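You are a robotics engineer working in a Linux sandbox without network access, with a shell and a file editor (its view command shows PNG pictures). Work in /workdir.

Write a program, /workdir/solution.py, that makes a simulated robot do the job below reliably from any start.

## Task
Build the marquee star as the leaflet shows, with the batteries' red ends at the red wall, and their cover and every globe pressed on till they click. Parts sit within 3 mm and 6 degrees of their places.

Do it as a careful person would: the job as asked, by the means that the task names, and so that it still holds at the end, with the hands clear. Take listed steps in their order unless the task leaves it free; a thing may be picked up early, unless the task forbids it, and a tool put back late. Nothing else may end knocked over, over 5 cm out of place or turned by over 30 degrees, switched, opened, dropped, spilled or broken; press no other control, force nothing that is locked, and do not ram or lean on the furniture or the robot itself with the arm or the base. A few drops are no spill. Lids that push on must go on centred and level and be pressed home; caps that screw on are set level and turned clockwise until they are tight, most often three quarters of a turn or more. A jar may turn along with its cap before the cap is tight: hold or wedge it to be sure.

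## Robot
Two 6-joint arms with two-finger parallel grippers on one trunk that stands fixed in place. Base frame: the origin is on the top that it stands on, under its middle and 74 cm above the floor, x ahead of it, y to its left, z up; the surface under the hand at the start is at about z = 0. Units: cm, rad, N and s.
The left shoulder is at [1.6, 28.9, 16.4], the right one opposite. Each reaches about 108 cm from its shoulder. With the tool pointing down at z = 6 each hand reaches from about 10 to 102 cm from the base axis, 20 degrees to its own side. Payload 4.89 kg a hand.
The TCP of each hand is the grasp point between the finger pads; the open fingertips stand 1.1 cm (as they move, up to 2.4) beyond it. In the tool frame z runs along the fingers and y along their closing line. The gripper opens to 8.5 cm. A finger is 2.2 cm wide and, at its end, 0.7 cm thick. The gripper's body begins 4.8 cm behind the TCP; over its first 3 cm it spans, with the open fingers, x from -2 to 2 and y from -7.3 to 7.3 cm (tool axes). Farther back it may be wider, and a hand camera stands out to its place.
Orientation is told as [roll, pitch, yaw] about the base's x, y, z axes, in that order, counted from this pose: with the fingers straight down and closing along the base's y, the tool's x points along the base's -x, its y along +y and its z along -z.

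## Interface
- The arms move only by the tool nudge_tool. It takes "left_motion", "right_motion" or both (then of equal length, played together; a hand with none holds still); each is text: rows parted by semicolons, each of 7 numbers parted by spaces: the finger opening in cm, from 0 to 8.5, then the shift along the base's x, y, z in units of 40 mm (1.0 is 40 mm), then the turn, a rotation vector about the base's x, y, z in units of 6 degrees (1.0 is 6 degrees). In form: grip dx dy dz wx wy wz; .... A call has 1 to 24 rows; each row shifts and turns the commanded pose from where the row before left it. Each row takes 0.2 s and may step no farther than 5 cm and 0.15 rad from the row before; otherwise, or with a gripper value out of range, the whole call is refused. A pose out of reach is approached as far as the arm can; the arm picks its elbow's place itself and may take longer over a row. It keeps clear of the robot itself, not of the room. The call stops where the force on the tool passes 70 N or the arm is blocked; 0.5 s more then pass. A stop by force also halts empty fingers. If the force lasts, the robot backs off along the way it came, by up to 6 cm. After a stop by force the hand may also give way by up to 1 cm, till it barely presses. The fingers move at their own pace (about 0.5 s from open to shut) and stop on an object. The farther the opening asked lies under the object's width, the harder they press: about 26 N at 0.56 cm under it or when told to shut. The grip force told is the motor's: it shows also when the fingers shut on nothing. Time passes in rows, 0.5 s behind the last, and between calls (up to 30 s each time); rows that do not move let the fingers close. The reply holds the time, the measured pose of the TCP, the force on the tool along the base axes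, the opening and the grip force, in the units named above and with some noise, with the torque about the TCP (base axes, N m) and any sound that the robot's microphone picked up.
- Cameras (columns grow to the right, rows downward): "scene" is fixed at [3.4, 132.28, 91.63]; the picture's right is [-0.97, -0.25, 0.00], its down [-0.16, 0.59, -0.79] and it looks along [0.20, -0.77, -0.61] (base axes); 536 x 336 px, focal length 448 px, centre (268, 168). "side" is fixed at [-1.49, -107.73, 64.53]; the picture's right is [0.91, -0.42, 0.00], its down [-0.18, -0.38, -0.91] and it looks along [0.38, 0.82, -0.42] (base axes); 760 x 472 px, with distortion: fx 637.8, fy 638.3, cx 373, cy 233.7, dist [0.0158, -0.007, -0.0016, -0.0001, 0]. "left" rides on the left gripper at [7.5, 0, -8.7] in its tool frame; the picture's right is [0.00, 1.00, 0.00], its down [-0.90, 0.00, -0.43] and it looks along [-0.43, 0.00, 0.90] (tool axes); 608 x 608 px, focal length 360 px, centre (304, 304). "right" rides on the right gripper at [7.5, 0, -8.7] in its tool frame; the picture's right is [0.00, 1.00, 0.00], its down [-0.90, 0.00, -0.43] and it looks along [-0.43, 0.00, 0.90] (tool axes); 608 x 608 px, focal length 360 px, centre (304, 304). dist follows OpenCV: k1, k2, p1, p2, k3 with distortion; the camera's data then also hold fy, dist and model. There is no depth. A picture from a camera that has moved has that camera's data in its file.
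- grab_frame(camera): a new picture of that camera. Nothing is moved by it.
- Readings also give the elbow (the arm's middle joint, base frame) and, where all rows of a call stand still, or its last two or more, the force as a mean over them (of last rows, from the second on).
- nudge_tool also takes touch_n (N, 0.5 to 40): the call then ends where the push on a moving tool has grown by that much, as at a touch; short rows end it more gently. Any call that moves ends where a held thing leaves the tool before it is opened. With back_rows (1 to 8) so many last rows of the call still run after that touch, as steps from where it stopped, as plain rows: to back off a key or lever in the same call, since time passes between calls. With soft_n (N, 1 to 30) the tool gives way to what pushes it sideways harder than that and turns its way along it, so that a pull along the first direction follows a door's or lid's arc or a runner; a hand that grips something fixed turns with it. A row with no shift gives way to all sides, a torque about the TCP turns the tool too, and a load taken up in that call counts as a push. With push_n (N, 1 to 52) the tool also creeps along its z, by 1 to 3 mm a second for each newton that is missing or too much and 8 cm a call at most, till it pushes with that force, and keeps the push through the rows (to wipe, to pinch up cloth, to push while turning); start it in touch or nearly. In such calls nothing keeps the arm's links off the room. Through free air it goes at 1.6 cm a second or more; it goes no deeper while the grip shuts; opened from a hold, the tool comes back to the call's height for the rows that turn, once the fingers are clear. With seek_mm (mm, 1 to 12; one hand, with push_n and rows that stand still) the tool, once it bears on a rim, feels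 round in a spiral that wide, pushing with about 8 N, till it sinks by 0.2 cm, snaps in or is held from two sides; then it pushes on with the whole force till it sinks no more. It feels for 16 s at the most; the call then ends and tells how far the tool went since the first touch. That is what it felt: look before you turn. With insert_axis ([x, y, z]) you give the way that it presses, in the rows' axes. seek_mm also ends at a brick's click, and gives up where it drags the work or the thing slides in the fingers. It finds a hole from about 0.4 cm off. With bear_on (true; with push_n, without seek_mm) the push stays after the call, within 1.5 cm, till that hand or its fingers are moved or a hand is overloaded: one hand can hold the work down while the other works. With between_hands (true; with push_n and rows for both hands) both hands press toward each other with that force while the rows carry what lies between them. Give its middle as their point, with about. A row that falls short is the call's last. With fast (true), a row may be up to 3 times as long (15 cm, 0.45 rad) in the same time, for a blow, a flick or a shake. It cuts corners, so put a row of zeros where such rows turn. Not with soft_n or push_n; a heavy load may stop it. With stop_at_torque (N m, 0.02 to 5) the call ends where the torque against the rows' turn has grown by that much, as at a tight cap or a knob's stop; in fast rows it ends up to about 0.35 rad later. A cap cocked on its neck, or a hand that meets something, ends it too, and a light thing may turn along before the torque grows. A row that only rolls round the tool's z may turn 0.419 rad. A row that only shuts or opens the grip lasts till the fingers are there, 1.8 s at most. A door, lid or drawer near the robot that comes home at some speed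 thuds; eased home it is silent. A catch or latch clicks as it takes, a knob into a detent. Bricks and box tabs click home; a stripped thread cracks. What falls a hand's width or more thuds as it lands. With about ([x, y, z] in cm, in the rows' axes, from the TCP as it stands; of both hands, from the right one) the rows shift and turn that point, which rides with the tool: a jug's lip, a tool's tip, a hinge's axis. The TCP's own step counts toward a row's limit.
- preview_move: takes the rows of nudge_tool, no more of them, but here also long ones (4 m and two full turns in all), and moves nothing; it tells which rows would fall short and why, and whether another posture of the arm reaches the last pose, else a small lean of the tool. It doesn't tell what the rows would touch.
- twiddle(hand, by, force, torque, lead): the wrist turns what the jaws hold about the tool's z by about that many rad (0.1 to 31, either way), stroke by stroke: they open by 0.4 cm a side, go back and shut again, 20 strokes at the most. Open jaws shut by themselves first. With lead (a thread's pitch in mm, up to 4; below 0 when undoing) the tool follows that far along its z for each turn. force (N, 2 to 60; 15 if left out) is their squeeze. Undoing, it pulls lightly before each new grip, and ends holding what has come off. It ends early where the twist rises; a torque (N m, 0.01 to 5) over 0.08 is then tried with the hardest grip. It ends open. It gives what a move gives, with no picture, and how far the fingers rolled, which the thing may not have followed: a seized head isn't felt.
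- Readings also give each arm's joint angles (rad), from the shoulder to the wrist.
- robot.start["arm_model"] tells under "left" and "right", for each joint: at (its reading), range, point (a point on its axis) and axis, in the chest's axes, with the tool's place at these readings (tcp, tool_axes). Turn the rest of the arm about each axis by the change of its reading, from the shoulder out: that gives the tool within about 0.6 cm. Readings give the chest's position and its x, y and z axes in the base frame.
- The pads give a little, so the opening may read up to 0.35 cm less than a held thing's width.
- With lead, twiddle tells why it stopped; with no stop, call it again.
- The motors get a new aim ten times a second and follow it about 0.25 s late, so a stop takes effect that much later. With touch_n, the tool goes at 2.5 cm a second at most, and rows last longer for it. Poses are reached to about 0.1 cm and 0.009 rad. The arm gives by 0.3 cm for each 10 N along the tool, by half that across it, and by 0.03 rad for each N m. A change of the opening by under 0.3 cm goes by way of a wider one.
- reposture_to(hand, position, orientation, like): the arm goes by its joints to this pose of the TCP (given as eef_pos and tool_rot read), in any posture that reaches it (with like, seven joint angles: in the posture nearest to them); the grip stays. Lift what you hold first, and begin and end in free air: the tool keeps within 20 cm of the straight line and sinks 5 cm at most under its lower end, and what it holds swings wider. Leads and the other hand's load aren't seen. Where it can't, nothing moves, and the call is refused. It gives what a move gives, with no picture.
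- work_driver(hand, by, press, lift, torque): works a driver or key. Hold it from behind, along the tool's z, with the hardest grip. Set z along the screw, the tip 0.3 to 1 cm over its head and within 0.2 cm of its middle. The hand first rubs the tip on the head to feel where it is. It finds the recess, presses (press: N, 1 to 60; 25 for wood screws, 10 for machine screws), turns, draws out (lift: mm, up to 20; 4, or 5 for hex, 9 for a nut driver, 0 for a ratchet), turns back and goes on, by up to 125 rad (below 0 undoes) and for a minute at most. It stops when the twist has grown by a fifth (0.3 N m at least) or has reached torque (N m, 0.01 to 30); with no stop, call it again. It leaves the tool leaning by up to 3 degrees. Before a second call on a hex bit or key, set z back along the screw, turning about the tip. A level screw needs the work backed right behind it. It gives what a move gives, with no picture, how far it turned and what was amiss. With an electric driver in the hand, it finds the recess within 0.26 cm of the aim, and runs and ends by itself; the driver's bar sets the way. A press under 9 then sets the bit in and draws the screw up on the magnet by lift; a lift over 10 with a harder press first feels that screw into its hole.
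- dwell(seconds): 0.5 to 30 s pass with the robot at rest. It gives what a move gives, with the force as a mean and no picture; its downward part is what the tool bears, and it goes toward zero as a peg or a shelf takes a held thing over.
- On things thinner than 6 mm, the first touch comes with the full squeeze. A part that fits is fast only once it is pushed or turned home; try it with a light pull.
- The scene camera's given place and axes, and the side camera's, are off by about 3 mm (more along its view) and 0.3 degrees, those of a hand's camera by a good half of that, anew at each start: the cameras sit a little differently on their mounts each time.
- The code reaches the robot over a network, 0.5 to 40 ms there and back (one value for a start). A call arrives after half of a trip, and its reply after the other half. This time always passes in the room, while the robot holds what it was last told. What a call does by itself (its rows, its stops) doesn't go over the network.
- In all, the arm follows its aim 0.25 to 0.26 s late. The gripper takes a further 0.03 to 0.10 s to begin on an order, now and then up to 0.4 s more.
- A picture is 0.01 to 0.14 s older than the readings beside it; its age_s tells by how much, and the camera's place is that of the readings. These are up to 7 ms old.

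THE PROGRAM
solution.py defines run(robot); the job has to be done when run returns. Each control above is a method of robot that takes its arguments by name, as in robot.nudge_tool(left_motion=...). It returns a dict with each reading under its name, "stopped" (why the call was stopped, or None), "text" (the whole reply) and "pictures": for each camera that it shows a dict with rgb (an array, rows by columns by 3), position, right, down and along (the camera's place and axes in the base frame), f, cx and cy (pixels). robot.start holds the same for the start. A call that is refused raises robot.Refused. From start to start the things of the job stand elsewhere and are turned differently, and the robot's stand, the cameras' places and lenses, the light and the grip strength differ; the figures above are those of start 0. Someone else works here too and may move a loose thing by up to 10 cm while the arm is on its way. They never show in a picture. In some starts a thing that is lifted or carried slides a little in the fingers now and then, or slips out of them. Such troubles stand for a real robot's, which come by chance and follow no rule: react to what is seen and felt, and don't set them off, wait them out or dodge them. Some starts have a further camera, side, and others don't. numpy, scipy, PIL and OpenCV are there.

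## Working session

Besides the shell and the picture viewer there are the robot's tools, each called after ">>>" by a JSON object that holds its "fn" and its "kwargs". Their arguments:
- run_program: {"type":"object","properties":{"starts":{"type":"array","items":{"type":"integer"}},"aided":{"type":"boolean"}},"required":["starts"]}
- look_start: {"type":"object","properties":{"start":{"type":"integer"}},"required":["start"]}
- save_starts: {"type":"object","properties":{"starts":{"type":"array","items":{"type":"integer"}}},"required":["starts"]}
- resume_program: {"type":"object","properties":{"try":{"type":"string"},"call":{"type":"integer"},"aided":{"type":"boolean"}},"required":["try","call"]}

Start 0 reads:
t: 0.0
left_eef_pos: [54.93, 11.47, 33.86]
left_tool_rot: [0.0, 0.0, 0.0]
left_contact_force: [0.0, -0.9, -0.3]
left_wrist_torque: [-0.02, 0.0, 0.01]
left_opening: 8.53
left_gripper_force: 0.1
left_joint angles: [0.323, 0.162, 0.0, 1.415, 1.578, 1.571, 0.323]
left_elbow: [12.28, 39.13, 58.22]
right_eef_pos: [54.77, -34.36, 24.99]
right_tool_rot: [0.0, 0.0, 0.0]
right_contact_force: [-0.8, 0.3, -0.7]
right_wrist_torque: [-0.02, -0.01, -0.01]
right_opening: 8.52
right_gripper_force: 0.1
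right_joint angles: [-0.119, -0.01, 0.0, 1.831, 1.82, 1.571, -0.119]
right_elbow: [5.8, -40.99, 58.81]
chest position: [0.01, 0.01, 16.41]
chest axes: [[1.0, 0.0, 0.0], [0.0, 1.0, 0.0], [0.0, 0.0, 1.0]]
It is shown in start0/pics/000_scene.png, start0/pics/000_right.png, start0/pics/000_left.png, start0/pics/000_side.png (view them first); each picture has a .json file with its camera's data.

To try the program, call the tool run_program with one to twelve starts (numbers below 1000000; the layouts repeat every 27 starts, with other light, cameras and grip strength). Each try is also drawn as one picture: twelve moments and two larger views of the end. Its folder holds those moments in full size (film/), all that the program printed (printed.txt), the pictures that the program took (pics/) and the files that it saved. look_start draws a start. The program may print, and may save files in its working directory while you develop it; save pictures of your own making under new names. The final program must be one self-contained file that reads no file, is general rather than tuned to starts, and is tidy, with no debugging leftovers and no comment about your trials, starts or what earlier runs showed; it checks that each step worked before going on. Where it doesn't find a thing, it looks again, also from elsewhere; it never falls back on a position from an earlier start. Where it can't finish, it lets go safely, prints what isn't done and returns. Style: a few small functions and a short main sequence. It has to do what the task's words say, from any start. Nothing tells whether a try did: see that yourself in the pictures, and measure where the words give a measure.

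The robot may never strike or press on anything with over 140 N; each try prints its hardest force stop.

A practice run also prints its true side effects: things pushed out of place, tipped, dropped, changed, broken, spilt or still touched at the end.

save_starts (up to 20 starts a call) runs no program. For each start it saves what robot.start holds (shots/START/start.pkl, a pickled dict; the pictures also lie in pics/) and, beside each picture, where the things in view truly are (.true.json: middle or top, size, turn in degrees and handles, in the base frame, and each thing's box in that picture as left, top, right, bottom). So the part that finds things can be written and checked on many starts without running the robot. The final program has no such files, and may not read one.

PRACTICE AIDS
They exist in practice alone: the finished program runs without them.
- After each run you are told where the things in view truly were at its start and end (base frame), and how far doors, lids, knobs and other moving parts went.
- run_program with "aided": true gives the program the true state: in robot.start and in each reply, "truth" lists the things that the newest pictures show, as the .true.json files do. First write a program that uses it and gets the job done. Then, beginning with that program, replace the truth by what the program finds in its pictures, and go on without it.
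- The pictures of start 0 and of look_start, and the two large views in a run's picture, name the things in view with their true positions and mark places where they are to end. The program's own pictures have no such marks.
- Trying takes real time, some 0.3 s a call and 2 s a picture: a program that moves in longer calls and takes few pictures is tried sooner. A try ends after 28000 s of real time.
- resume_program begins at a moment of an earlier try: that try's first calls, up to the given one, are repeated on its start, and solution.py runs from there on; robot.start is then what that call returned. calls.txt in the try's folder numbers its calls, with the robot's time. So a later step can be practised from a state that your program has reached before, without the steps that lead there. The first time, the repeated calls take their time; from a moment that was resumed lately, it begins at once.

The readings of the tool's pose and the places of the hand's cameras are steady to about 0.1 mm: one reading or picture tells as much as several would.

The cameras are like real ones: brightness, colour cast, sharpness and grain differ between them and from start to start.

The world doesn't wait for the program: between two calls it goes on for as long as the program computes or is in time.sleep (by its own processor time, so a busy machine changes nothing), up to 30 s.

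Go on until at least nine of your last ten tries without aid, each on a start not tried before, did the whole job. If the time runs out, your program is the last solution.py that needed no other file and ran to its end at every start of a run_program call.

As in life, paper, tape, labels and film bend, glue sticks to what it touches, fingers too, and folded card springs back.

```bash
cd /workdir; ls -laR . | head -50; cat start0/pics/*.json
```

```text
.:
total 16
drwxr-xr-x  4 agent agent 4096 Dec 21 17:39 .
drwxr-xr-x 22 root  root  4096 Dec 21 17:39 ..
drwxr-xr-x  2 agent agent 4096 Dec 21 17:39 pics
drwxr-xr-x  3 agent agent 4096 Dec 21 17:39 start0

./pics:
total 8
drwxr-xr-x 2 agent agent 4096 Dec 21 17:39 .
drwxr-xr-x 4 agent agent 4096 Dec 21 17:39 ..

./start0:
total 12
drwxr-xr-x 3 agent agent 4096 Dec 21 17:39 .
drwxr-xr-x 4 agent agent 4096 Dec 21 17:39 ..
drwxr-xr-x 2 agent agent 4096 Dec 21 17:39 pics

./start0/pics:
total 1604
drwxr-xr-x 2 agent agent   4096 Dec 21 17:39 .
drwxr-xr-x 3 agent agent   4096 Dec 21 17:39 ..
-rw-r--r-- 1 agent agent    190 Jan  1  1970 000_left.json
-rw-r--r-- 1 agent agent 471613 Jan  1  1970 000_left.png
-rw-r--r-- 1 agent agent    193 Jan  1  1970 000_right.json
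-rw-r--r-- 1 agent agent 392652 Jan  1  1970 000_right.png
-rw-r--r-- 1 agent agent    194 Jan  1  1970 000_scene.json
-rw-r--r-- 1 agent agent 263165 Jan  1  1970 000_scene.png
-rw-r--r-- 1 agent agent    275 Jan  1  1970 000_side.json
-rw-r--r-- 1 agent agent 482527 Jan  1  1970 000_side.png
{"position": [47.42, 11.44, 42.7], "right": [0.0009, 1.0, 0.0015], "down": [0.9027, -0.0015, 0.4304], "along": [0.4304, 0.0009, -0.9027], "f": 359.7, "cx": 304.0, "cy": 304.0, "age_s": 0.03}{"position": [47.33, -34.34, 33.75], "right": [0.0013, 1.0, 0.0016], "down": [0.9026, -0.0018, 0.4305], "along": [0.4305, 0.0008, -0.9026], "f": 359.7, "cx": 304.0, "cy": 304.0, "age_s": 0.046}{"position": [3.4, 132.28, 91.63], "right": [-0.967, -0.2546, 0.0], "down": [-0.1555, 0.5907, -0.7918], "along": [0.2016, -0.7657, -0.6108], "f": 447.5, "cx": 268.0, "cy": 168.0, "age_s": 0.021}{"position": [-1.49, -107.73, 64.53], "right": [0.906, -0.4233, 0.0], "down": [-0.1794, -0.3841, -0.9057], "along": [0.3833, 0.8206, -0.4239], "f": 637.8, "cx": 373.0, "cy": 233.7, "fy": 638.3, "dist": [0.0158, -0.007, -0.0016, -0.0001, 0], "model": "radial", "age_s": 0.038}
```

View /workdir/start0/pics/000_scene.png

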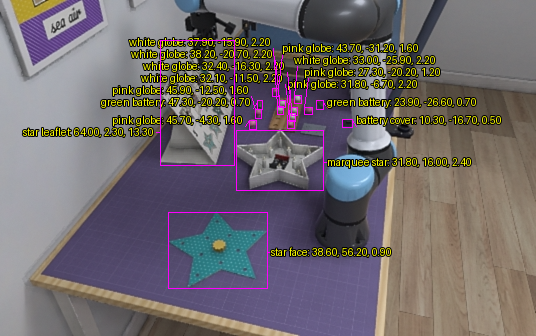

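View /workdir/start0/pics/000_right.png

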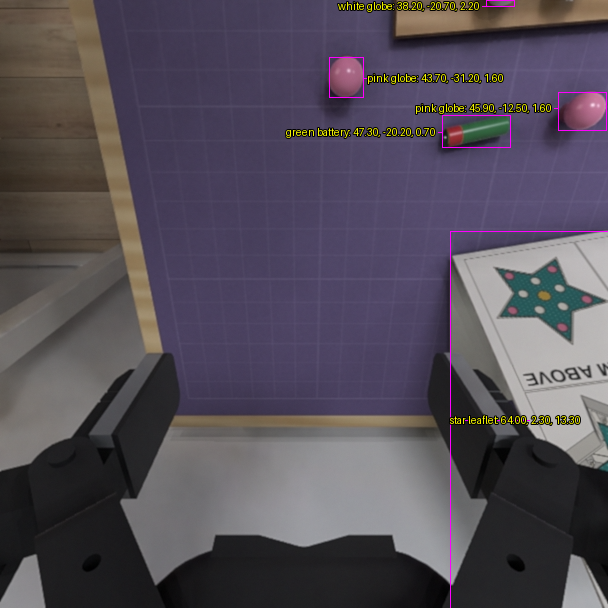

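View /workdir/start0/pics/000_left.png

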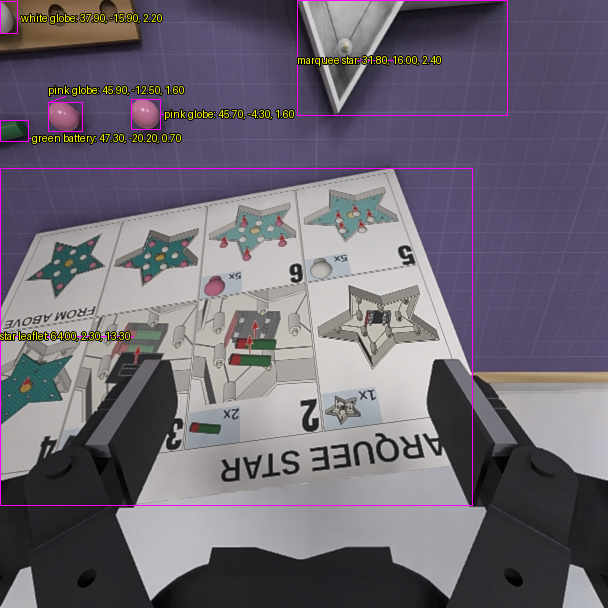

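View /workdir/start0/pics/000_side.png

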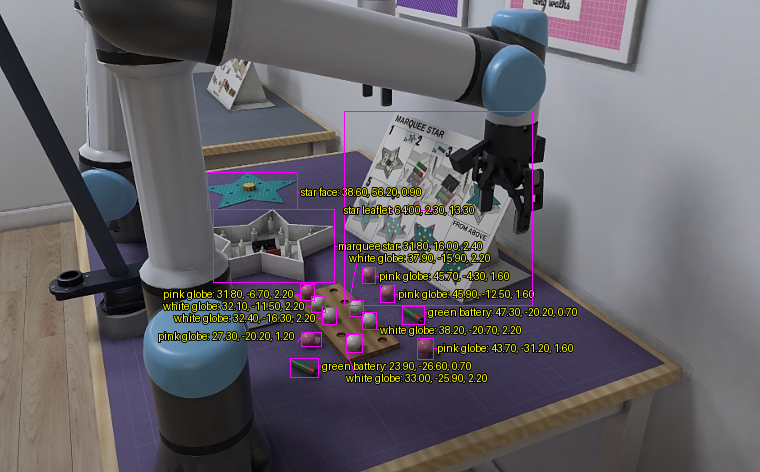

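>>> {"fn": "save_starts", "kwargs": {"starts": [0,1,2,3,4,5,6,7,8,9,10,11,12,13,14,15,16,17,18,19]}}

```text
shots/0: start.pkl, pics/000_scene.true.json, pics/000_right.true.json, pics/000_left.true.json, pics/000_side.true.json
shots/1: start.pkl, pics/000_scene.true.json, pics/000_right.true.json, pics/000_left.true.json, pics/000_side.true.json
shots/2: start.pkl, pics/000_scene.true.json, pics/000_right.true.json, pics/000_left.true.json, pics/000_side.true.json
shots/3: start.pkl, pics/000_scene.true.json, pics/000_right.true.json, pics/000_left.true.json, pics/000_side.true.json
shots/4: start.pkl, pics/000_scene.true.json, pics/000_right.true.json, pics/000_left.true.json, pics/000_side.true.json
shots/5: start.pkl, pics/000_scene.true.json, pics/000_right.true.json, pics/000_left.true.json, pics/000_side.true.json
shots/6: start.pkl, pics/000_scene.true.json, pics/000_right.true.json, pics/000_left.true.json, pics/000_side.true.json
shots/7: start.pkl, pics/000_scene.true.json, pics/000_right.true.json, pics/000_left.true.json, pics/000_side.true.json
shots/8: start.pkl, pics/000_scene.true.json, pics/000_right.true.json, pics/000_left.true.json, pics/000_side.true.json
shots/9: start.pkl, pics/000_scene.true.json, pics/000_right.true.json, pics/000_left.true.json, pics/000_side.true.json
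shots/10: start.pkl, pics/000_scene.true.json, pics/000_right.true.json, pics/000_left.true.json, pics/000_side.true.json
shots/11: start.pkl, pics/000_scene.true.json, pics/000_right.true.json, pics/000_left.true.json, pics/000_side.true.json
shots/12: start.pkl, pics/000_scene.true.json, pics/000_right.true.json, pics/000_left.true.json, pics/000_side.true.json
shots/13: start.pkl, pics/000_scene.true.json, pics/000_right.true.json, pics/000_left.true.json, pics/000_side.true.json
shots/14: start.pkl, pics/000_scene.true.json, pics/000_right.true.json, pics/000_left.true.json, pics/000_side.true.json
shots/15: start.pkl, pics/000_scene.true.json, pics/000_right.true.json, pics/000_left.true.json, pics/000_side.true.json
shots/16: start.pkl, pics/000_scene.true.json, pics/000_right.true.json, pics/000_left.true.json, pics/000_side.true.json
shots/17: start.pkl, pics/000_scene.true.json, pics/000_right.true.json, pics/000_left.true.json, pics/000_side.true.json
shots/18: start.pkl, pics/000_scene.true.json, pics/000_right.true.json, pics/000_left.true.json, pics/000_side.true.json
shots/19: start.pkl, pics/000_scene.true.json, pics/000_right.true.json, pics/000_left.true.json, pics/000_side.true.json
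```

>>> {"fn": "save_starts", "kwargs": {"starts": [20,21,22,23,24,25,26]}}

```text
shots/20: start.pkl, pics/000_scene.true.json, pics/000_right.true.json, pics/000_left.true.json, pics/000_side.true.json
shots/21: start.pkl, pics/000_scene.true.json, pics/000_right.true.json, pics/000_left.true.json, pics/000_side.true.json
shots/22: start.pkl, pics/000_scene.true.json, pics/000_right.true.json, pics/000_left.true.json, pics/000_side.true.json
shots/23: start.pkl, pics/000_scene.true.json, pics/000_right.true.json, pics/000_left.true.json, pics/000_side.true.json
shots/24: start.pkl, pics/000_scene.true.json, pics/000_right.true.json, pics/000_left.true.json, pics/000_side.true.json
shots/25: start.pkl, pics/000_scene.true.json, pics/000_right.true.json, pics/000_left.true.json, pics/000_side.true.json
shots/26: start.pkl, pics/000_scene.true.json, pics/000_right.true.json, pics/000_left.true.json, pics/000_side.true.json
```

```bash
cd /workdir; nproc; free -g; python3 -c "import cv2, numpy, scipy, sys; print(cv2.__version__, numpy.__version__, scipy.__version__, sys.version)"; pip list 2>/dev/null
```

```text
2
               total        used        free      shared  buff/cache   available
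Mem:               3           0           3           0           0           3
Swap:              0           0           0
4.12.0 2.3.5 1.16.1 3.13.15 (main, Aug  5 2026, 12:25:43) [GCC 15.3.0]
```

```bash
cd /workdir; ls shots/0 shots/0/pics; cat shots/0/pics/000_scene.true.json; python3 -c "
import pickle
s=pickle.load(open('shots/0/start.pkl','rb'))
for k,v in s.items():
    if k=='pictures':
        for c,p in v.items(): print(c,{a:(b if a!='rgb' else b.shape) for a,b in p.items()})
    else: print(k,repr(v))
"
```

```text
shots/0:
pics
start.pkl

shots/0/pics:
000_left.json
000_left.png
000_left.true.json
000_right.json
000_right.png
000_right.true.json
000_scene.json
000_scene.png
000_scene.true.json
000_side.json
000_side.png
000_side.true.json
{"time_s": 0.0, "things": [{"name": "marquee star", "centre": [31.8, 16.0, 2.4], "size": [29.5, 28.0, 4.7], "yaw": -95.0, "tilt": 0, "foot_top_z": [0.0, 4.7], "box": [236, 130, 323, 190]}, {"name": "star face", "centre": [38.6, 56.2, 0.9], "size": [27.4, 26.0, 1.7], "yaw": -85.0, "tilt": 0, "foot_top_z": [0.0, 1.7], "box": [168, 212, 267, 288]}, {"name": "green battery", "centre": [23.9, -26.6, 0.7], "size": [4.9, 1.4, 1.5], "yaw": -60.0, "tilt": 0, "foot_top_z": [0.0, 1.5], "box": [316, 100, 323, 109]}, {"name": "green battery", "centre": [47.3, -20.2, 0.7], "size": [4.9, 1.4, 1.5], "yaw": -78.0, "tilt": 0, "foot_top_z": [0.0, 1.5], "box": [257, 100, 262, 109]}, {"name": "battery cover", "centre": [10.3, -16.7, 0.5], "size": [5.9, 5.2, 1.0], "yaw": 11.0, "tilt": 0, "foot_top_z": [0.0, 1.1], "box": [342, 119, 352, 127]}, {"name": "pink globe", "centre": [31.8, -6.7, 2.2], "size": [2.5, 2.5, 3.3], "yaw": -86.0, "tilt": 0, "foot_top_z": [0.6, 3.9], "box": [287, 120, 294, 128]}, {"name": "white globe", "centre": [32.1, -11.5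, 2.2], "size": [2.5, 2.5, 3.3], "yaw": -86.0, "tilt": 0, "foot_top_z": [0.6, 3.9], "box": [289, 113, 295, 121]}, {"name": "pink globe", "centre": [27.3, -20.2, 1.2], "size": [2.5, 2.5, 3.3], "yaw": -164.0, "tilt": 73, "foot_top_z": [-0.8, 3.1], "box": [304, 107, 312, 114]}, {"name": "white globe", "centre": [32.4, -16.3, 2.2], "size": [2.5, 2.5, 3.3], "yaw": -86.0, "tilt": 0, "foot_top_z": [0.6, 3.9], "box": [291, 107, 297, 115]}, {"name": "pink globe", "centre": [45.7, -4.3, 1.6], "size": [2.5, 2.5, 3.3], "yaw": -50.0, "tilt": 0, "foot_top_z": [0.0, 3.3], "box": [249, 120, 256, 129]}, {"name": "white globe", "centre": [33.0, -25.9, 2.2], "size": [2.5, 2.5, 3.3], "yaw": -86.0, "tilt": 0, "foot_top_z": [0.6, 3.9], "box": [294, 95, 301, 103]}, {"name": "pink globe", "centre": [45.9, -12.5, 1.6], "size": [2.5, 2.5, 3.3], "yaw": -93.0, "tilt": 0, "foot_top_z": [0.0, 3.3], "box": [255, 109, 261, 118]}, {"name": "white globe", "centre": [38.2, -20.7, 2.2], "size": [2.5, 2.5, 3.3], "yaw": -86.0, "tilt": 0, "foot_top_z": [0.6, 3.9], "box": [279, 100, 285, 107]}, {"name": "pink globe", "centre": [43.7, -31.2, 1.6], "size": [2.5, 2.5, 3.3], "yaw": 151.0, "tilt": 0, "foot_top_z": [0.0, 3.3], "box": [272, 88, 278, 96]}, {"name": "white globe", "centre": [37.9, -15.9, 2.2], "size": [2.5, 2.5, 3.3], "yaw": -86.0, "tilt": 0, "foot_top_z": [0.6, 3.9], "box": [277, 106, 283, 114]}, {"name": "star leaflet", "centre": [64.0, 2.3, 13.3], "size": [42.0, 19.3, 26.5], "yaw": -80.0, "tilt": 0, "foot_top_z": [0.0, 26.5], "box": [160, 40, 234, 165]}]}stopped None
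text 't: 0.0\nleft_eef_pos: [54.93, 11.47, 33.86]\nleft_tool_rot: [0.0, 0.0, 0.0]\nleft_contact_force: [0.0, -0.9, -0.3]\nleft_wrist_torque: [-0.02, 0.0, 0.01]\nleft_opening: 8.53\nleft_gripper_force: 0.1\nleft_joint angles: [0.323, 0.162, 0.0, 1.415, 1.578, 1.571, 0.323]\nleft_elbow: [12.28, 39.13, 58.22]\nright_eef_pos: [54.77, -34.36, 24.99]\nright_tool_rot: [0.0, 0.0, 0.0]\nright_contact_force: [-0.8, 0.3, -0.7]\nright_wrist_torque: [-0.02, -0.01, -0.01]\nright_opening: 8.52\nright_gripper_force: 0.1\nright_joint angles: [-0.119, -0.01, 0.0, 1.831, 1.82, 1.571, -0.119]\nright_elbow: [5.8, -40.99, 58.81]\nchest position: [0.01, 0.01, 16.41]\nchest axes: [[1.0, 0.0, 0.0], [0.0, 1.0, 0.0], [0.0, 0.0, 1.0]]'
t 0.0
left_eef_pos [54.93, 11.47, 33.86]
left_tool_rot [0.0, 0.0, 0.0]
left_contact_force [0.0, -0.9, -0.3]
left_wrist_torque [-0.02, 0.0, 0.01]
left_opening 8.53
left_gripper_force 0.1
left_joint angles [0.323, 0.162, 0.0, 1.415, 1.578, 1.571, 0.323]
left_elbow [12.28, 39.13, 58.22]
right_eef_pos [54.77, -34.36, 24.99]
right_tool_rot [0.0, 0.0, 0.0]
right_contact_force [-0.8, 0.3, -0.7]
right_wrist_torque [-0.02, -0.01, -0.01]
right_opening 8.52
right_gripper_force 0.1
right_joint angles [-0.119, -0.01, 0.0, 1.831, 1.82, 1.571, -0.119]
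right_elbow [5.8, -40.99, 58.81]
chest position [0.01, 0.01, 16.41]
chest axes [[1.0, 0.0, 0.0], [0.0, 1.0, 0.0], [0.0, 0.0, 1.0]]
scene {'position': array([  3.4 , 132.28,  91.63]), 'right': array([-0.967 , -0.2546,  0.    ]), 'down': array([-0.1555,  0.5907, -0.7918]), 'along': array([ 0.2016, -0.7657, -0.6108]), 'f': 447.5, 'cx': 268.0, 'cy': 168.0, 'age_s': 0.021, 'rgb': (336, 536, 3)}
right {'position': array([ 47.33, -34.34,  33.75]), 'right': array([0.0013, 1.    , 0.0016]), 'down': array([ 0.9026, -0.0018,  0.4305]), 'along': array([ 4.305e-01,  8.000e-04, -9.026e-01]), 'f': 359.7, 'cx': 304.0, 'cy': 304.0, 'age_s': 0.046, 'rgb': (608, 608, 3)}
left {'position': array([47.42, 11.44, 42.7 ]), 'right': array([9.0e-04, 1.0e+00, 1.5e-03]), 'down': array([ 0.9027, -0.0015,  0.4304]), 'along': array([ 4.304e-01,  9.000e-04, -9.027e-01]), 'f': 359.7, 'cx': 304.0, 'cy': 304.0, 'age_s': 0.03, 'rgb': (608, 608, 3)}
side {'position': array([  -1.49, -107.73,   64.53]), 'right': array([ 0.906 , -0.4233,  0.    ]), 'down': array([-0.1794, -0.3841, -0.9057]), 'along': array([ 0.3833,  0.8206, -0.4239]), 'f': 637.8, 'cx': 373.0, 'cy': 233.7, 'fy': 638.3, 'dist': array([ 0.0158, -0.007 , -0.0016, -0.0001,  0.    ]), 'model': 'radial', 'age_s': 0.038, 'rgb': (472, 760, 3)}
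arm_model {'left': {'at': [0.32341, 0.16266, 0.0, 1.41494, 1.57778, 1.57062, 0.32358], 'range': [[-2.96706, 2.96706], [-1.65806, 1.95477], [0.0, 0.0], [0.03491, 2.86234], [-1.15192, 4.76475], [-2.96706, 2.96706], [-3.05433, 3.05433]], 'point': [[6.0, 42.0, 0.0], [1.62, 28.92, 0.0], [1.62, 28.92, 0.0], [12.3, 39.15, 41.94], [49.47, 26.7, 41.68], [45.44, 14.65, 41.68], [54.92, 11.47, 31.68]], 'axis': [[0.0, 0.0, -1.0], [0.3177, 0.9482, 0.0], [0.0, 0.0, 0.0], [0.3177, 0.9482, 0.0], [-0.3177, -0.9482, 0.0], [0.9482, -0.3177, 0.0002], [-0.0001, 0.0003, 1.0]], 'slides': [False, False, False, False, False, False, False], 'tcp': [54.92, 11.47, 17.47], 'tool_axes': [[-1.0, -0.0002, -0.0001], [-0.0002, 1.0, -0.0003], [0.0001, -0.0003, -1.0]]}, 'right': {'at': [-0.11921, -0.011, 0.0, 1.83172, 1.82073, 1.5708, -0.11921], 'range': [[-2.96706, 2.96706], [-1.65806, 1.95477], [0.0, 0.0], [0.03491, 2.86234], [-1.15192, 4.76475], [-2.96706, 2.96706], [-3.05433, 3.05433]], 'point': [[6.0, -42.0, 0.0], [7.64, -28.3, 0.0], [7.64, -28.3, 0.0], [5.62, -41.25, 42.5], [43.33, -45.77, 32.81], [44.84, -33.16, 32.81], [54.77, -34.35, 22.81]], 'axis': [[0.0, 0.0, 1.0], [0.119, 0.9929, 0.0], [0.0, 0.0, 0.0], [0.119, 0.9929, 0.0], [-0.119, -0.9929, 0.0], [-0.9929, 0.119, 0.0], [0.0, 0.0, -1.0]], 'slides': [False, False, False, False, False, False, False], 'tcp': [54.77, -34.35, 8.6], 'tool_axes': [[-1.0, 0.0, 0.0], [0.0, 1.0, 0.0], [0.0, 0.0, -1.0]]}}
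```

```bash
cd /workdir; mkdir -p v; cat > summ.py <<'E'
import json,pickle,glob,numpy as np
for s in range(27):
    st=pickle.load(open(f'shots/{s}/start.pkl','rb'))
    T={}
    for f in glob.glob(f'shots/{s}/pics/*.true.json'):
        for t in json.load(open(f))['things']:
            T[(t['name'],tuple(t['centre']))]=t
    print('==',s,list(st['pictures']),st['left_eef_pos'],st['right_eef_pos'],st['chest position'],st['pictures']['scene']['position'],st['pictures']['scene']['rgb'].shape,st['pictures']['left']['rgb'].shape,st['pictures']['left']['f'], 'dist' in st['pictures']['left'])
    for k,t in sorted(T.items()):
        print('   ',t['name'],t['centre'],t['size'],t['yaw'],t['tilt'])
E
python3 summ.py > v/summ.txt; grep == v/summ.txt; sed -n 1,140p v/summ.txt | grep -v ==
python3 -c "
import cv2,numpy as np
ims=[cv2.resize(cv2.imread(f'shots/{s}/pics/000_scene.png'),(536,336)) for s in range(27)]
cv2.imwrite('v/a.png',np.vstack([np.hstack(ims[i*3:i*3+3]) for i in range(4)]))
"
```

```text
== 0 ['scene', 'right', 'left', 'side'] [54.93, 11.47, 33.86] [54.77, -34.36, 24.99] [0.01, 0.01, 16.41] [  3.4  132.28  91.63] (336, 536, 3) (608, 608, 3) 359.7 False
== 1 ['scene', 'right', 'left', 'side'] [51.42, 22.46, 31.26] [56.32, -25.46, 27.86] [0.01, -0.01, 16.41] [ 16.16 -44.52 102.48] (336, 536, 3) (608, 608, 3) 359.7 False
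== 2 ['scene', 'right', 'left', 'side'] [63.96, 10.06, 27.47] [51.91, -43.11, 32.46] [0.0, 0.02, 16.39] [ 64.38 115.74  99.11] (336, 536, 3) (608, 608, 3) 359.7 False
== 3 ['scene', 'right', 'left', 'side'] [67.41, 37.94, 25.43] [58.51, -20.9, 31.91] [0.0, 0.0, 16.38] [  43.95 -104.67   85.34] (336, 536, 3) (608, 608, 3) 359.7 False
== 4 ['scene', 'right', 'left', 'side'] [56.04, 2.82, 35.31] [57.69, -50.65, 27.8] [0.0, -0.01, 16.41] [  7.38   9.96 123.61] (336, 536, 3) (608, 608, 3) 359.7 False
== 5 ['scene', 'right', 'left', 'side'] [55.08, 10.69, 30.66] [48.95, -34.33, 34.74] [-0.0, -0.0, 16.4] [ 32.71 120.43  86.57] (336, 536, 3) (608, 608, 3) 359.7 False
== 6 ['scene', 'right', 'left', 'side'] [55.01, 11.05, 34.5] [61.96, -41.93, 33.95] [0.01, -0.01, 16.4] [60.76 94.03 86.25] (336, 536, 3) (608, 608, 3) 359.7 False
== 7 ['scene', 'right', 'left', 'side'] [51.34, 22.62, 35.64] [49.17, -27.01, 28.1] [-0.01, 0.0, 16.41] [39.75 94.86 76.97] (336, 536, 3) (608, 608, 3) 359.7 False
== 8 ['scene', 'right', 'left', 'side'] [53.2, 17.84, 30.61] [53.58, -16.61, 28.38] [-0.01, 0.01, 16.41] [ 51.72 133.35  98.03] (336, 536, 3) (608, 608, 3) 359.7 False
== 9 ['scene', 'right', 'left', 'side'] [65.23, 44.67, 32.41] [53.73, -16.15, 32.71] [0.0, -0.01, 16.41] [ 34.85 -63.45  69.34] (336, 536, 3) (608, 608, 3) 359.7 False
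== 10 ['scene', 'right', 'left', 'side'] [46.9, -7.38, 26.77] [16.52, -80.56, 27.71] [0.02, -0.01, 16.39] [  51.2  -128.84  106.15] (336, 536, 3) (608, 608, 3) 359.7 False
== 11 ['scene', 'right', 'left', 'side'] [58.37, 19.05, 24.96] [66.46, -24.51, 24.79] [-0.01, 0.01, 16.41] [64.96 99.79 81.47] (336, 536, 3) (608, 608, 3) 359.7 False
== 12 ['scene', 'right', 'left', 'side'] [64.38, 34.29, 27.52] [53.41, -17.14, 26.86] [0.01, -0.01, 16.4] [ 45.8   99.01 125.02] (336, 536, 3) (608, 608, 3) 359.7 False
== 13 ['scene', 'right', 'left', 'side'] [53.88, 15.69, 32.45] [47.4, -29.98, 35.2] [-0.01, 0.0, 16.4] [11.84 87.83 81.52] (336, 536, 3) (608, 608, 3) 359.7 False
== 14 ['scene', 'right', 'left', 'side'] [55.45, 8.46, 34.15] [62.5, -37.28, 28.67] [0.0, 0.0, 16.4] [26.25 94.1  87.52] (336, 536, 3) (608, 608, 3) 359.7 False
== 15 ['scene', 'right', 'left', 'side'] [61.1, 21.8, 28.68] [62.98, -32.19, 24.71] [-0.01, -0.01, 16.39] [ 56.99 100.87  77.79] (336, 536, 3) (608, 608, 3) 359.7 False
== 16 ['scene', 'right', 'left', 'side'] [56.09, 1.38, 33.6] [57.74, -40.16, 27.11] [0.0, -0.01, 16.41] [26.32 91.17 85.88] (336, 536, 3) (608, 608, 3) 359.7 False
== 17 ['scene', 'right', 'left', 'side'] [55.99, 3.62, 25.41] [45.25, -45.75, 25.28] [0.0, 0.01, 16.4] [20.86 87.06 72.82] (336, 536, 3) (608, 608, 3) 359.7 False
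== 18 ['scene', 'right', 'left', 'side'] [58.69, 13.35, 31.56] [51.94, -21.12, 33.42] [0.0, -0.01, 16.4] [31.86 85.74 86.63] (336, 536, 3) (608, 608, 3) 359.7 False
== 19 ['scene', 'right', 'left', 'side'] [55.47, 8.39, 29.93] [45.87, -43.78, 28.34] [-0.0, -0.01, 16.41] [  7.23 116.89 101.58] (336, 536, 3) (608, 608, 3) 359.7 False
== 20 ['scene', 'right', 'left', 'side'] [60.64, 1.12, 26.42] [46.34, -42.03, 27.47] [0.01, -0.01, 16.41] [54.53 75.88 87.15] (336, 536, 3) (608, 608, 3) 359.7 False
== 21 ['scene', 'right', 'left', 'side'] [64.66, 17.23, 26.88] [52.53, -29.86, 32.47] [0.01, -0.02, 16.4] [34.6  94.09 73.33] (336, 536, 3) (608, 608, 3) 359.7 False
== 22 ['scene', 'right', 'left', 'side'] [60.11, 21.92, 27.03] [60.59, -31.56, 33.14] [-0.0, -0.01, 16.4] [ -6.6   10.28 114.25] (336, 536, 3) (608, 608, 3) 359.7 False
== 23 ['scene', 'right', 'left', 'side'] [53.36, 17.27, 32.4] [64.37, -38.21, 31.88] [0.0, -0.0, 16.39] [29.27 93.02 93.2 ] (336, 536, 3) (608, 608, 3) 359.7 False
== 24 ['scene', 'right', 'left', 'side'] [61.7, 34.36, 35.14] [53.09, -18.17, 35.32] [-0.01, 0.0, 16.4] [57.77 96.16 75.06] (336, 536, 3) (608, 608, 3) 359.7 False
== 25 ['scene', 'right', 'left', 'side'] [55.12, 10.62, 26.97] [50.01, -44.25, 25.32] [-0.01, 0.02, 16.39] [ 17.03 -48.28 104.1 ] (336, 536, 3) (608, 608, 3) 359.7 False
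== 26 ['scene', 'right', 'left', 'side'] [52.73, 19.16, 25.46] [48.98, -27.35, 27.83] [-0.01, -0.01, 16.41] [ -6.93 126.38  86.37] (336, 536, 3) (608, 608, 3) 359.7 False
    battery cover [10.3, -16.7, 0.5] [5.9, 5.2, 1.0] 11.0 0
    green battery [23.9, -26.6, 0.7] [4.9, 1.4, 1.5] -60.0 0
    green battery [47.3, -20.2, 0.7] [4.9, 1.4, 1.5] -78.0 0
    marquee star [31.8, 16.0, 2.4] [29.5, 28.0, 4.7] -95.0 0
    pink globe [27.3, -20.2, 1.2] [2.5, 2.5, 3.3] -164.0 73
    pink globe [31.8, -6.7, 2.2] [2.5, 2.5, 3.3] -86.0 0
    pink globe [43.7, -31.2, 1.6] [2.5, 2.5, 3.3] 151.0 0
    pink globe [45.7, -4.3, 1.6] [2.5, 2.5, 3.3] -50.0 0
    pink globe [45.9, -12.5, 1.6] [2.5, 2.5, 3.3] -93.0 0
    star face [38.6, 56.2, 0.9] [27.4, 26.0, 1.7] -85.0 0
    star leaflet [64.0, 2.3, 13.3] [42.0, 19.3, 26.5] -80.0 0
    white globe [32.1, -11.5, 2.2] [2.5, 2.5, 3.3] -86.0 0
    white globe [32.4, -16.3, 2.2] [2.5, 2.5, 3.3] -86.0 0
    white globe [33.0, -25.9, 2.2] [2.5, 2.5, 3.3] -86.0 0
    white globe [37.9, -15.9, 2.2] [2.5, 2.5, 3.3] -86.0 0
    white globe [38.2, -20.7, 2.2] [2.5, 2.5, 3.3] -86.0 0
    battery cover [10.8, -8.5, 0.5] [5.9, 5.2, 1.0] -98.0 0
    green battery [17.5, 10.8, 0.7] [4.9, 1.4, 1.5] -73.0 0
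    green battery [19.2, 1.5, 0.7] [4.9, 1.4, 1.5] -168.0 167
    marquee star [38.1, 13.2, 2.4] [29.5, 28.0, 4.7] -90.0 0
    pink globe [31.4, -10.7, 2.2] [2.5, 2.5, 3.3] -85.0 0
    pink globe [32.6, -25.0, 2.2] [2.5, 2.5, 3.3] -85.0 0
    pink globe [46.5, -6.1, 1.6] [2.5, 2.5, 3.3] 33.0 0
    pink globe [46.8, -11.2, 1.6] [2.5, 2.5, 3.3] 52.0 0
    pink globe [51.4, -32.7, 1.6] [2.5, 2.5, 3.3] 97.0 0
    star face [30.3, 51.6, 0.9] [27.4, 26.0, 1.7] 117.0 0
    star leaflet [64.7, 10.6, 13.3] [42.0, 19.3, 26.5] -89.0 0
    white globe [31.8, -15.5, 2.2] [2.5, 2.5, 3.3] -85.0 0
    white globe [32.2, -20.3, 2.2] [2.5, 2.5, 3.3] -85.0 0
    white globe [33.6, -32.8, 1.6] [2.5, 2.5, 3.3] 137.0 0
    white globe [48.1, -18.0, 1.6] [2.5, 2.5, 3.3] -158.0 0
    white globe [55.9, -17.9, 1.6] [2.5, 2.5, 3.3] 31.0 0
    battery cover [22.8, -29.0, 0.5] [5.9, 5.2, 1.0] -92.0 0
    green battery [5.4, -9.3, 0.7] [4.9, 1.4, 1.5] 60.0 0
    green battery [12.3, -27.2, 0.7] [4.9, 1.4, 1.5] -139.0 0
    marquee star [36.3, 4.0, 2.4] [29.5, 28.0, 4.7] 176.0 0
    pink globe [28.8, -16.7, 1.6] [2.5, 2.5, 3.3] 166.0 0
    pink globe [29.7, -33.4, 1.6] [2.5, 2.5, 3.3] -95.0 0
    pink globe [38.4, -36.3, 2.2] [2.5, 2.5, 3.3] -90.0 0
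    pink globe [38.5, -11.9, 1.2] [2.5, 2.5, 3.3] -5.0 73
    pink globe [48.8, -18.7, 1.6] [2.5, 2.5, 3.3] 43.0 0
    star face [32.3, 44.3, 0.9] [27.4, 26.0, 1.7] 29.0 0
    star leaflet [64.7, 12.4, 13.3] [42.0, 19.3, 26.5] -94.0 0
    white globe [32.9, -26.7, 2.2] [2.5, 2.5, 3.3] -90.0 0
    white globe [32.9, -21.9, 2.2] [2.5, 2.5, 3.3] -90.0 0
    white globe [34.4, -44.3, 1.6] [2.5, 2.5, 3.3] -147.0 0
    white globe [38.4, -31.5, 2.2] [2.5, 2.5, 3.3] -90.0 0
    white globe [46.2, -31.1, 1.6] [2.5, 2.5, 3.3] 157.0 0
    battery cover [14.1, -8.2, 0.5] [5.9, 5.2, 1.0] -1.0 0
    green battery [11.3, 16.0, 0.7] [4.9, 1.4, 1.5] 105.0 0
    green battery [23.0, -29.8, 0.7] [4.9, 1.4, 1.5] -161.0 0
    marquee star [39.0, 14.5, 2.4] [29.5, 28.0, 4.7] -93.0 0
    pink globe [31.2, -6.6, 2.2] [2.5, 2.5, 3.3] -87.0 0
    pink globe [32.1, -21.0, 2.2] [2.5, 2.5, 3.3] -87.0 0
    pink globe [37.0, -11.1, 2.2] [2.5, 2.5, 3.3] -87.0 0
    pink globe [44.7, -6.0, 1.6] [2.5, 2.5, 3.3] -19.0 0
    pink globe [50.6, -14.5, 1.6] [2.5, 2.5, 3.3] -43.0 0
    star face [29.0, 50.6, 0.9] [27.4, 26.0, 1.7] -1.0 0
    star leaflet [67.2, 15.4, 13.3] [42.0, 19.3, 26.5] -88.0 0
    white globe [31.5, -11.4, 2.2] [2.5, 2.5, 3.3] -87.0 0
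    white globe [31.8, -16.2, 2.2] [2.5, 2.5, 3.3] -87.0 0
    white globe [34.4, -37.8, 1.6] [2.5, 2.5, 3.3] -146.0 0
    white globe [37.5, -20.7, 2.2] [2.5, 2.5, 3.3] -87.0 0
    white globe [45.6, -18.4, 1.6] [2.5, 2.5, 3.3] -67.0 0
    battery cover [23.8, -27.8, 0.5] [5.9, 5.2, 1.0] -76.0 0
    green battery [7.7, -11.2, 0.7] [4.9, 1.4, 1.5] -6.0 0
    green battery [15.6, -32.2, 0.7] [4.9, 1.4, 1.5] -21.0 0
    marquee star [37.1, 6.3, 2.4] [29.5, 28.0, 4.7] -91.0 0
    pink globe [32.0, -29.1, 2.2] [2.5, 2.5, 3.3] -90.0 0
    pink globe [32.1, -14.7, 2.2] [2.5, 2.5, 3.3] -90.0 0
    pink globe [37.6, -14.8, 2.2] [2.5, 2.5, 3.3] -90.0 0
    pink globe [50.2, -41.1, 1.6] [2.5, 2.5, 3.3] 169.0 0
    pink globe [53.9, -11.7, 1.6] [2.5, 2.5, 3.3] 166.0 0
    star face [33.1, 39.5, 0.9] [27.4, 26.0, 1.7] 90.0 0
    star leaflet [68.7, 8.3, 13.3] [42.0, 19.3, 26.5] -90.0 0
    white globe [29.3, -40.2, 1.6] [2.5, 2.5, 3.3] -23.0 0
    white globe [32.0, -24.3, 2.2] [2.5, 2.5, 3.3] -90.0 0
    white globe [32.0, -19.5, 2.2] [2.5, 2.5, 3.3] -90.0 0
    white globe [52.5, -20.8, 1.6] [2.5, 2.5, 3.3] 78.0 0
    white globe [58.4, -21.7, 1.6] [2.5, 2.5, 3.3] -14.0 0
    battery cover [12.6, -27.0, 0.5] [5.9, 5.2, 1.0] 65.0 0
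    green battery [6.9, -7.2, 0.7] [4.9, 1.4, 1.5] -9.0 0
    green battery [20.8, 12.9, 0.7] [4.9, 1.4, 1.5] -72.0 0
    marquee star [39.6, 4.7, 2.4] [29.5, 28.0, 4.7] -88.0 0
    pink globe [16.8, -11.4, 1.6] [2.5, 2.5, 3.3] 158.0 0
    pink globe [29.7, -34.1, 1.6] [2.5, 2.5, 3.3] 116.0 0
    pink globe [39.3, -45.6, 1.6] [2.5, 2.5, 3.3] -21.0 0
    pink globe [44.4, -15.3, 1.6] [2.5, 2.5, 3.3] 132.0 0
    pink globe [50.9, -14.2, 1.6] [2.5, 2.5, 3.3] 16.0 0
    star face [29.0, 38.4, 0.9] [27.4, 26.0, 1.7] -101.0 0
    star leaflet [66.1, -0.3, 13.3] [42.0, 19.3, 26.5] -89.0 0
    white globe [24.9, -39.1, 1.6] [2.5, 2.5, 3.3] -35.0 0
    white globe [32.8, -26.7, 2.2] [2.5, 2.5, 3.3] -90.0 0
    white globe [32.8, -21.9, 2.2] [2.5, 2.5, 3.3] -90.0 0
    white globe [44.1, -26.6, 1.6] [2.5, 2.5, 3.3] -101.0 0
    white globe [58.4, -29.2, 1.6] [2.5, 2.5, 3.3] -14.0 0
    battery cover [0.9, -15.4, 0.5] [5.9, 5.2, 1.0] 26.0 0
    green battery [10.0, -28.0, 0.7] [4.9, 1.4, 1.5] 19.0 0
    green battery [42.0, -15.3, 0.7] [4.9, 1.4, 1.5] 108.0 0
    marquee star [25.0, 14.4, 2.4] [29.5, 28.0, 4.7] -89.0 0
    pink globe [26.7, -31.5, 1.6] [2.5, 2.5, 3.3] 102.0 0
    pink globe [27.9, -21.5, 2.2] [2.5, 2.5, 3.3] -90.0 0
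    pink globe [27.9, -7.1, 2.2] [2.5, 2.5, 3.3] -90.0 0
    pink globe [33.4, -11.9, 2.2] [2.5, 2.5, 3.3] -90.0 0
    pink globe [41.8, -6.3, 1.6] [2.5, 2.5, 3.3] 169.0 0
    star face [35.7, 49.9, 0.9] [27.4, 26.0, 1.7] 22.0 0
    star leaflet [58.6, 5.9, 13.3] [42.0, 19.3, 26.5] -84.0 0
    white globe [17.8, -17.3, 1.6] [2.5, 2.5, 3.3] 72.0 0
    white globe [19.0, -27.7, 1.6] [2.5, 2.5, 3.3] -117.0 0
    white globe [27.9, -11.9, 2.2] [2.5, 2.5, 3.3] -90.0 0
    white globe [33.4, -21.5, 2.2] [2.5, 2.5, 3.3] -90.0 0
    white globe [33.4, -16.7, 2.2] [2.5, 2.5, 3.3] -90.0 0
    battery cover [21.7, -25.7, 0.5] [5.9, 5.2, 1.0] -151.0 0
    green battery [8.8, -16.0, 0.7] [4.9, 1.4, 1.5] -124.0 0
    green battery [12.7, 10.0, 0.7] [4.9, 1.4, 1.5] -84.0 0
    marquee star [37.9, 14.0, 2.4] [29.5, 28.0, 4.7] 7.0 0
    pink globe [25.9, -5.0, 2.2] [2.5, 2.5, 3.3] -53.0 0
    pink globe [35.3, -21.3, 2.2] [2.5, 2.5, 3.3] -84.0 0
    pink globe [39.4, -6.5, 2.2] [2.5, 2.5, 3.3] -84.0 0
    pink globe [43.4, -11.0, 1.6] [2.5, 2.5, 3.3] 61.0 0
    pink globe [50.7, -25.2, 1.6] [2.5, 2.5, 3.3] -134.0 0
    star face [37.0, 52.7, 0.9] [27.4, 26.0, 1.7] 5.0 0
    star leaflet [67.5, 18.9, 13.3] [42.0, 19.3, 26.5] -85.0 0
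    white globe [19.7, -16.6, 1.6] [2.5, 2.5, 3.3] -161.0 0
    white globe [31.7, -38.5, 1.6] [2.5, 2.5, 3.3] -37.0 0
    white globe [34.9, -16.6, 2.2] [2.5, 2.5, 3.3] -84.0 0
    white globe [40.3, -16.0, 2.2] [2.5, 2.5, 3.3] -84.0 0
    white globe [40.8, -20.8, 2.2] [2.5, 2.5, 3.3] -84.0 0
    battery cover [12.1, -21.1, 0.5] [5.9, 5.2, 1.0] -3.0 0
    green battery [6.5, -12.8, 0.7] [4.9, 1.4, 1.5] -119.0 0
    green battery [8.0, 13.9, 0.7] [4.9, 1.4, 1.5] 109.0 0
```

View /workdir/v/a.png

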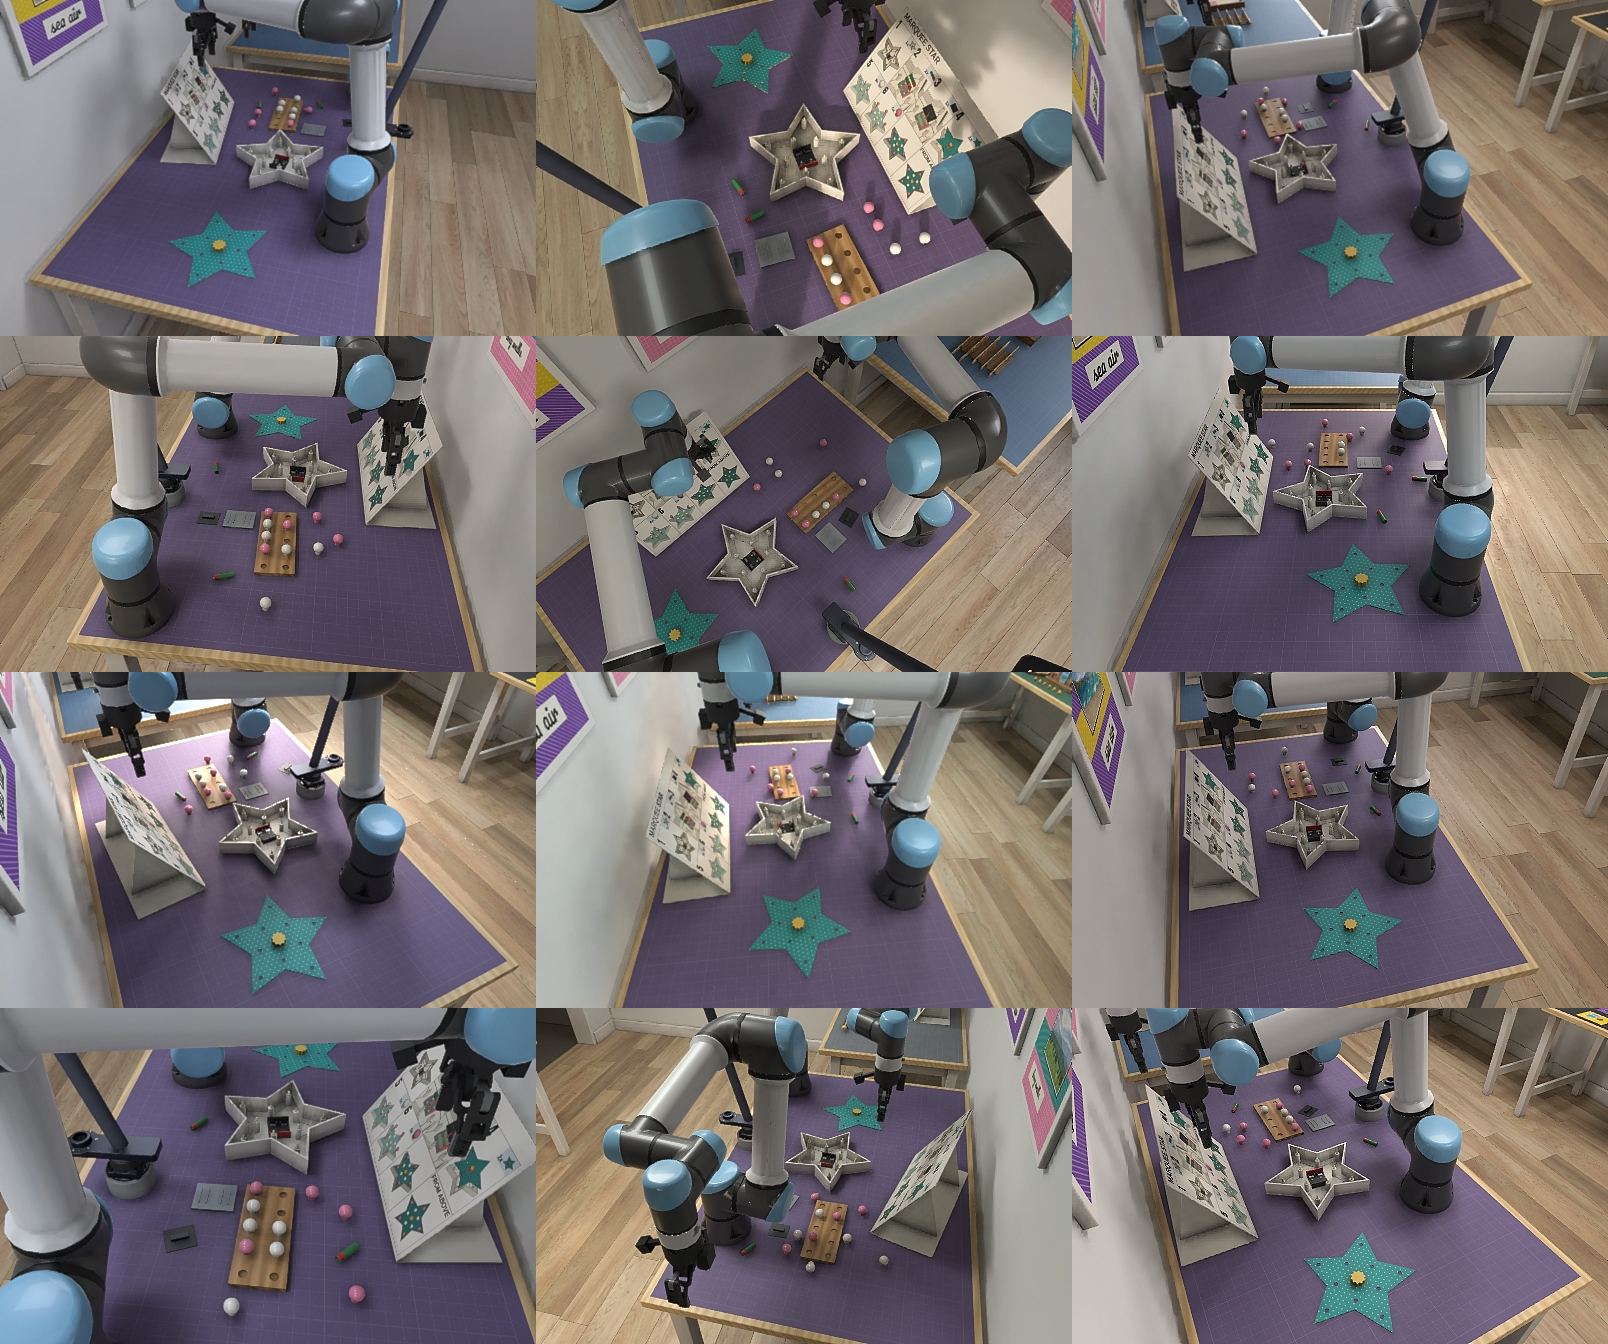

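```bash
cd /workdir; cat > summ2.py <<'E'
import json,pickle,glob,numpy as np
import collections
R=collections.defaultdict(list)
for s in range(27):
    T={}
    for f in glob.glob(f'shots/{s}/pics/*.true.json'):
        for t in json.load(open(f))['things']:
            T[(t['name'],tuple(t['centre']))]=t
    c=collections.Counter(k[0] for k in T)
    star=[t for t in T.values() if t['name']=='marquee star'][0]
    print(s,len(T),star['centre'],star['yaw'],[ (t['name'],t['centre'],t['yaw'],t['tilt']) for t in T.values() if t['tilt'] or (t['name'].endswith('globe') and t['centre'][2] not in (1.6,2.2))])
    for t in T.values(): R[t['name']].append(t['centre']+[t['yaw']])
for k,v in R.items():
    v=np.array(v);print(k,len(v),v.min(0),v.max(0))
E
python3 summ2.py
python3 -c "
import cv2,numpy as np
ims=[cv2.imread(f'shots/{s}/pics/000_left.png') for s in range(27)]
cv2.imwrite('v/a.png',np.vstack([np.hstack(ims[i*3:i*3+3]) for i in range(3)]))
"
```

```text
0 16 [31.8, 16.0, 2.4] -95.0 [('pink globe', [27.3, -20.2, 1.2], -164.0, 73)]
1 16 [38.1, 13.2, 2.4] -90.0 [('green battery', [19.2, 1.5, 0.7], -168.0, 167)]
2 16 [36.3, 4.0, 2.4] 176.0 [('pink globe', [38.5, -11.9, 1.2], -5.0, 73)]
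3 16 [39.0, 14.5, 2.4] -93.0 []
4 16 [37.1, 6.3, 2.4] -91.0 []
5 16 [39.6, 4.7, 2.4] -88.0 []
6 16 [25.0, 14.4, 2.4] -89.0 []
7 16 [37.9, 14.0, 2.4] 7.0 []
8 16 [32.4, 21.3, 2.4] -94.0 []
9 16 [31.0, 19.3, 2.4] -81.0 []
10 16 [31.3, -5.1, 2.4] -94.0 [('pink globe', [29.7, -23.8, 1.2], -148.0, 73), ('white globe', [34.4, -51.5, 1.2], -42.0, 73)]
11 16 [32.7, 22.7, 2.4] -97.0 []
12 16 [37.4, 17.1, 2.4] -95.0 []
13 16 [35.1, 13.0, 2.4] -90.0 []
14 16 [27.7, 14.1, 2.4] -89.0 []
15 16 [28.8, 20.4, 2.4] -91.0 [('white globe', [24.0, -6.6, 1.2], -83.0, 74)]
16 16 [34.2, 3.2, 2.4] -88.0 [('pink globe', [31.0, -42.7, 1.2], -170.0, 73)]
17 16 [35.1, 8.0, 2.4] -90.0 []
18 16 [37.3, 14.4, 2.4] -92.0 [('white globe', [20.8, -12.8, 1.2], -53.0, 71)]
19 16 [22.1, 11.5, 2.4] 0.0 []
20 16 [35.7, 5.6, 2.4] -102.0 []
21 16 [35.1, 13.0, 2.4] -90.0 []
22 16 [35.1, 13.0, 2.4] -90.0 []
23 16 [36.6, 13.5, 2.4] -88.0 []
24 16 [35.6, 22.2, 2.4] -88.0 [('white globe', [24.7, -13.4, 1.2], 58.0, 70)]
25 16 [32.1, 13.2, 2.4] -94.0 [('pink globe', [28.7, -7.3, 1.2], 42.0, 71)]
26 16 [24.7, 16.7, 2.4] -89.0 [('green battery', [19.5, -14.0, 0.7], -54.0, 80), ('pink globe', [43.6, -2.7, 1.2], 64.0, 73)]
marquee star 27 [  22.1   -5.1    2.4 -102. ] [ 39.6  22.7   2.4 176. ]
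star face 27 [  26.9   29.4    0.9 -171. ] [ 50.9  60.5   0.9 176. ]
green battery 54 [   4.   -49.1    0.7 -168. ] [ 56.   19.7   0.7 169. ]
battery cover 27 [   0.9  -39.5    0.5 -180. ] [ 24.3  -3.7   0.5 155. ]
pink globe 135 [  14.5  -47.2    1.2 -170. ] [ 58.8   8.4   2.2 180. ]
white globe 135 [   6.4  -51.5    1.2 -180. ] [ 58.4  -6.3   2.2 172. ]
star leaflet 27 [  58.6  -16.7   13.3 -106. ] [ 68.9  29.6  13.3 -77. ]
```

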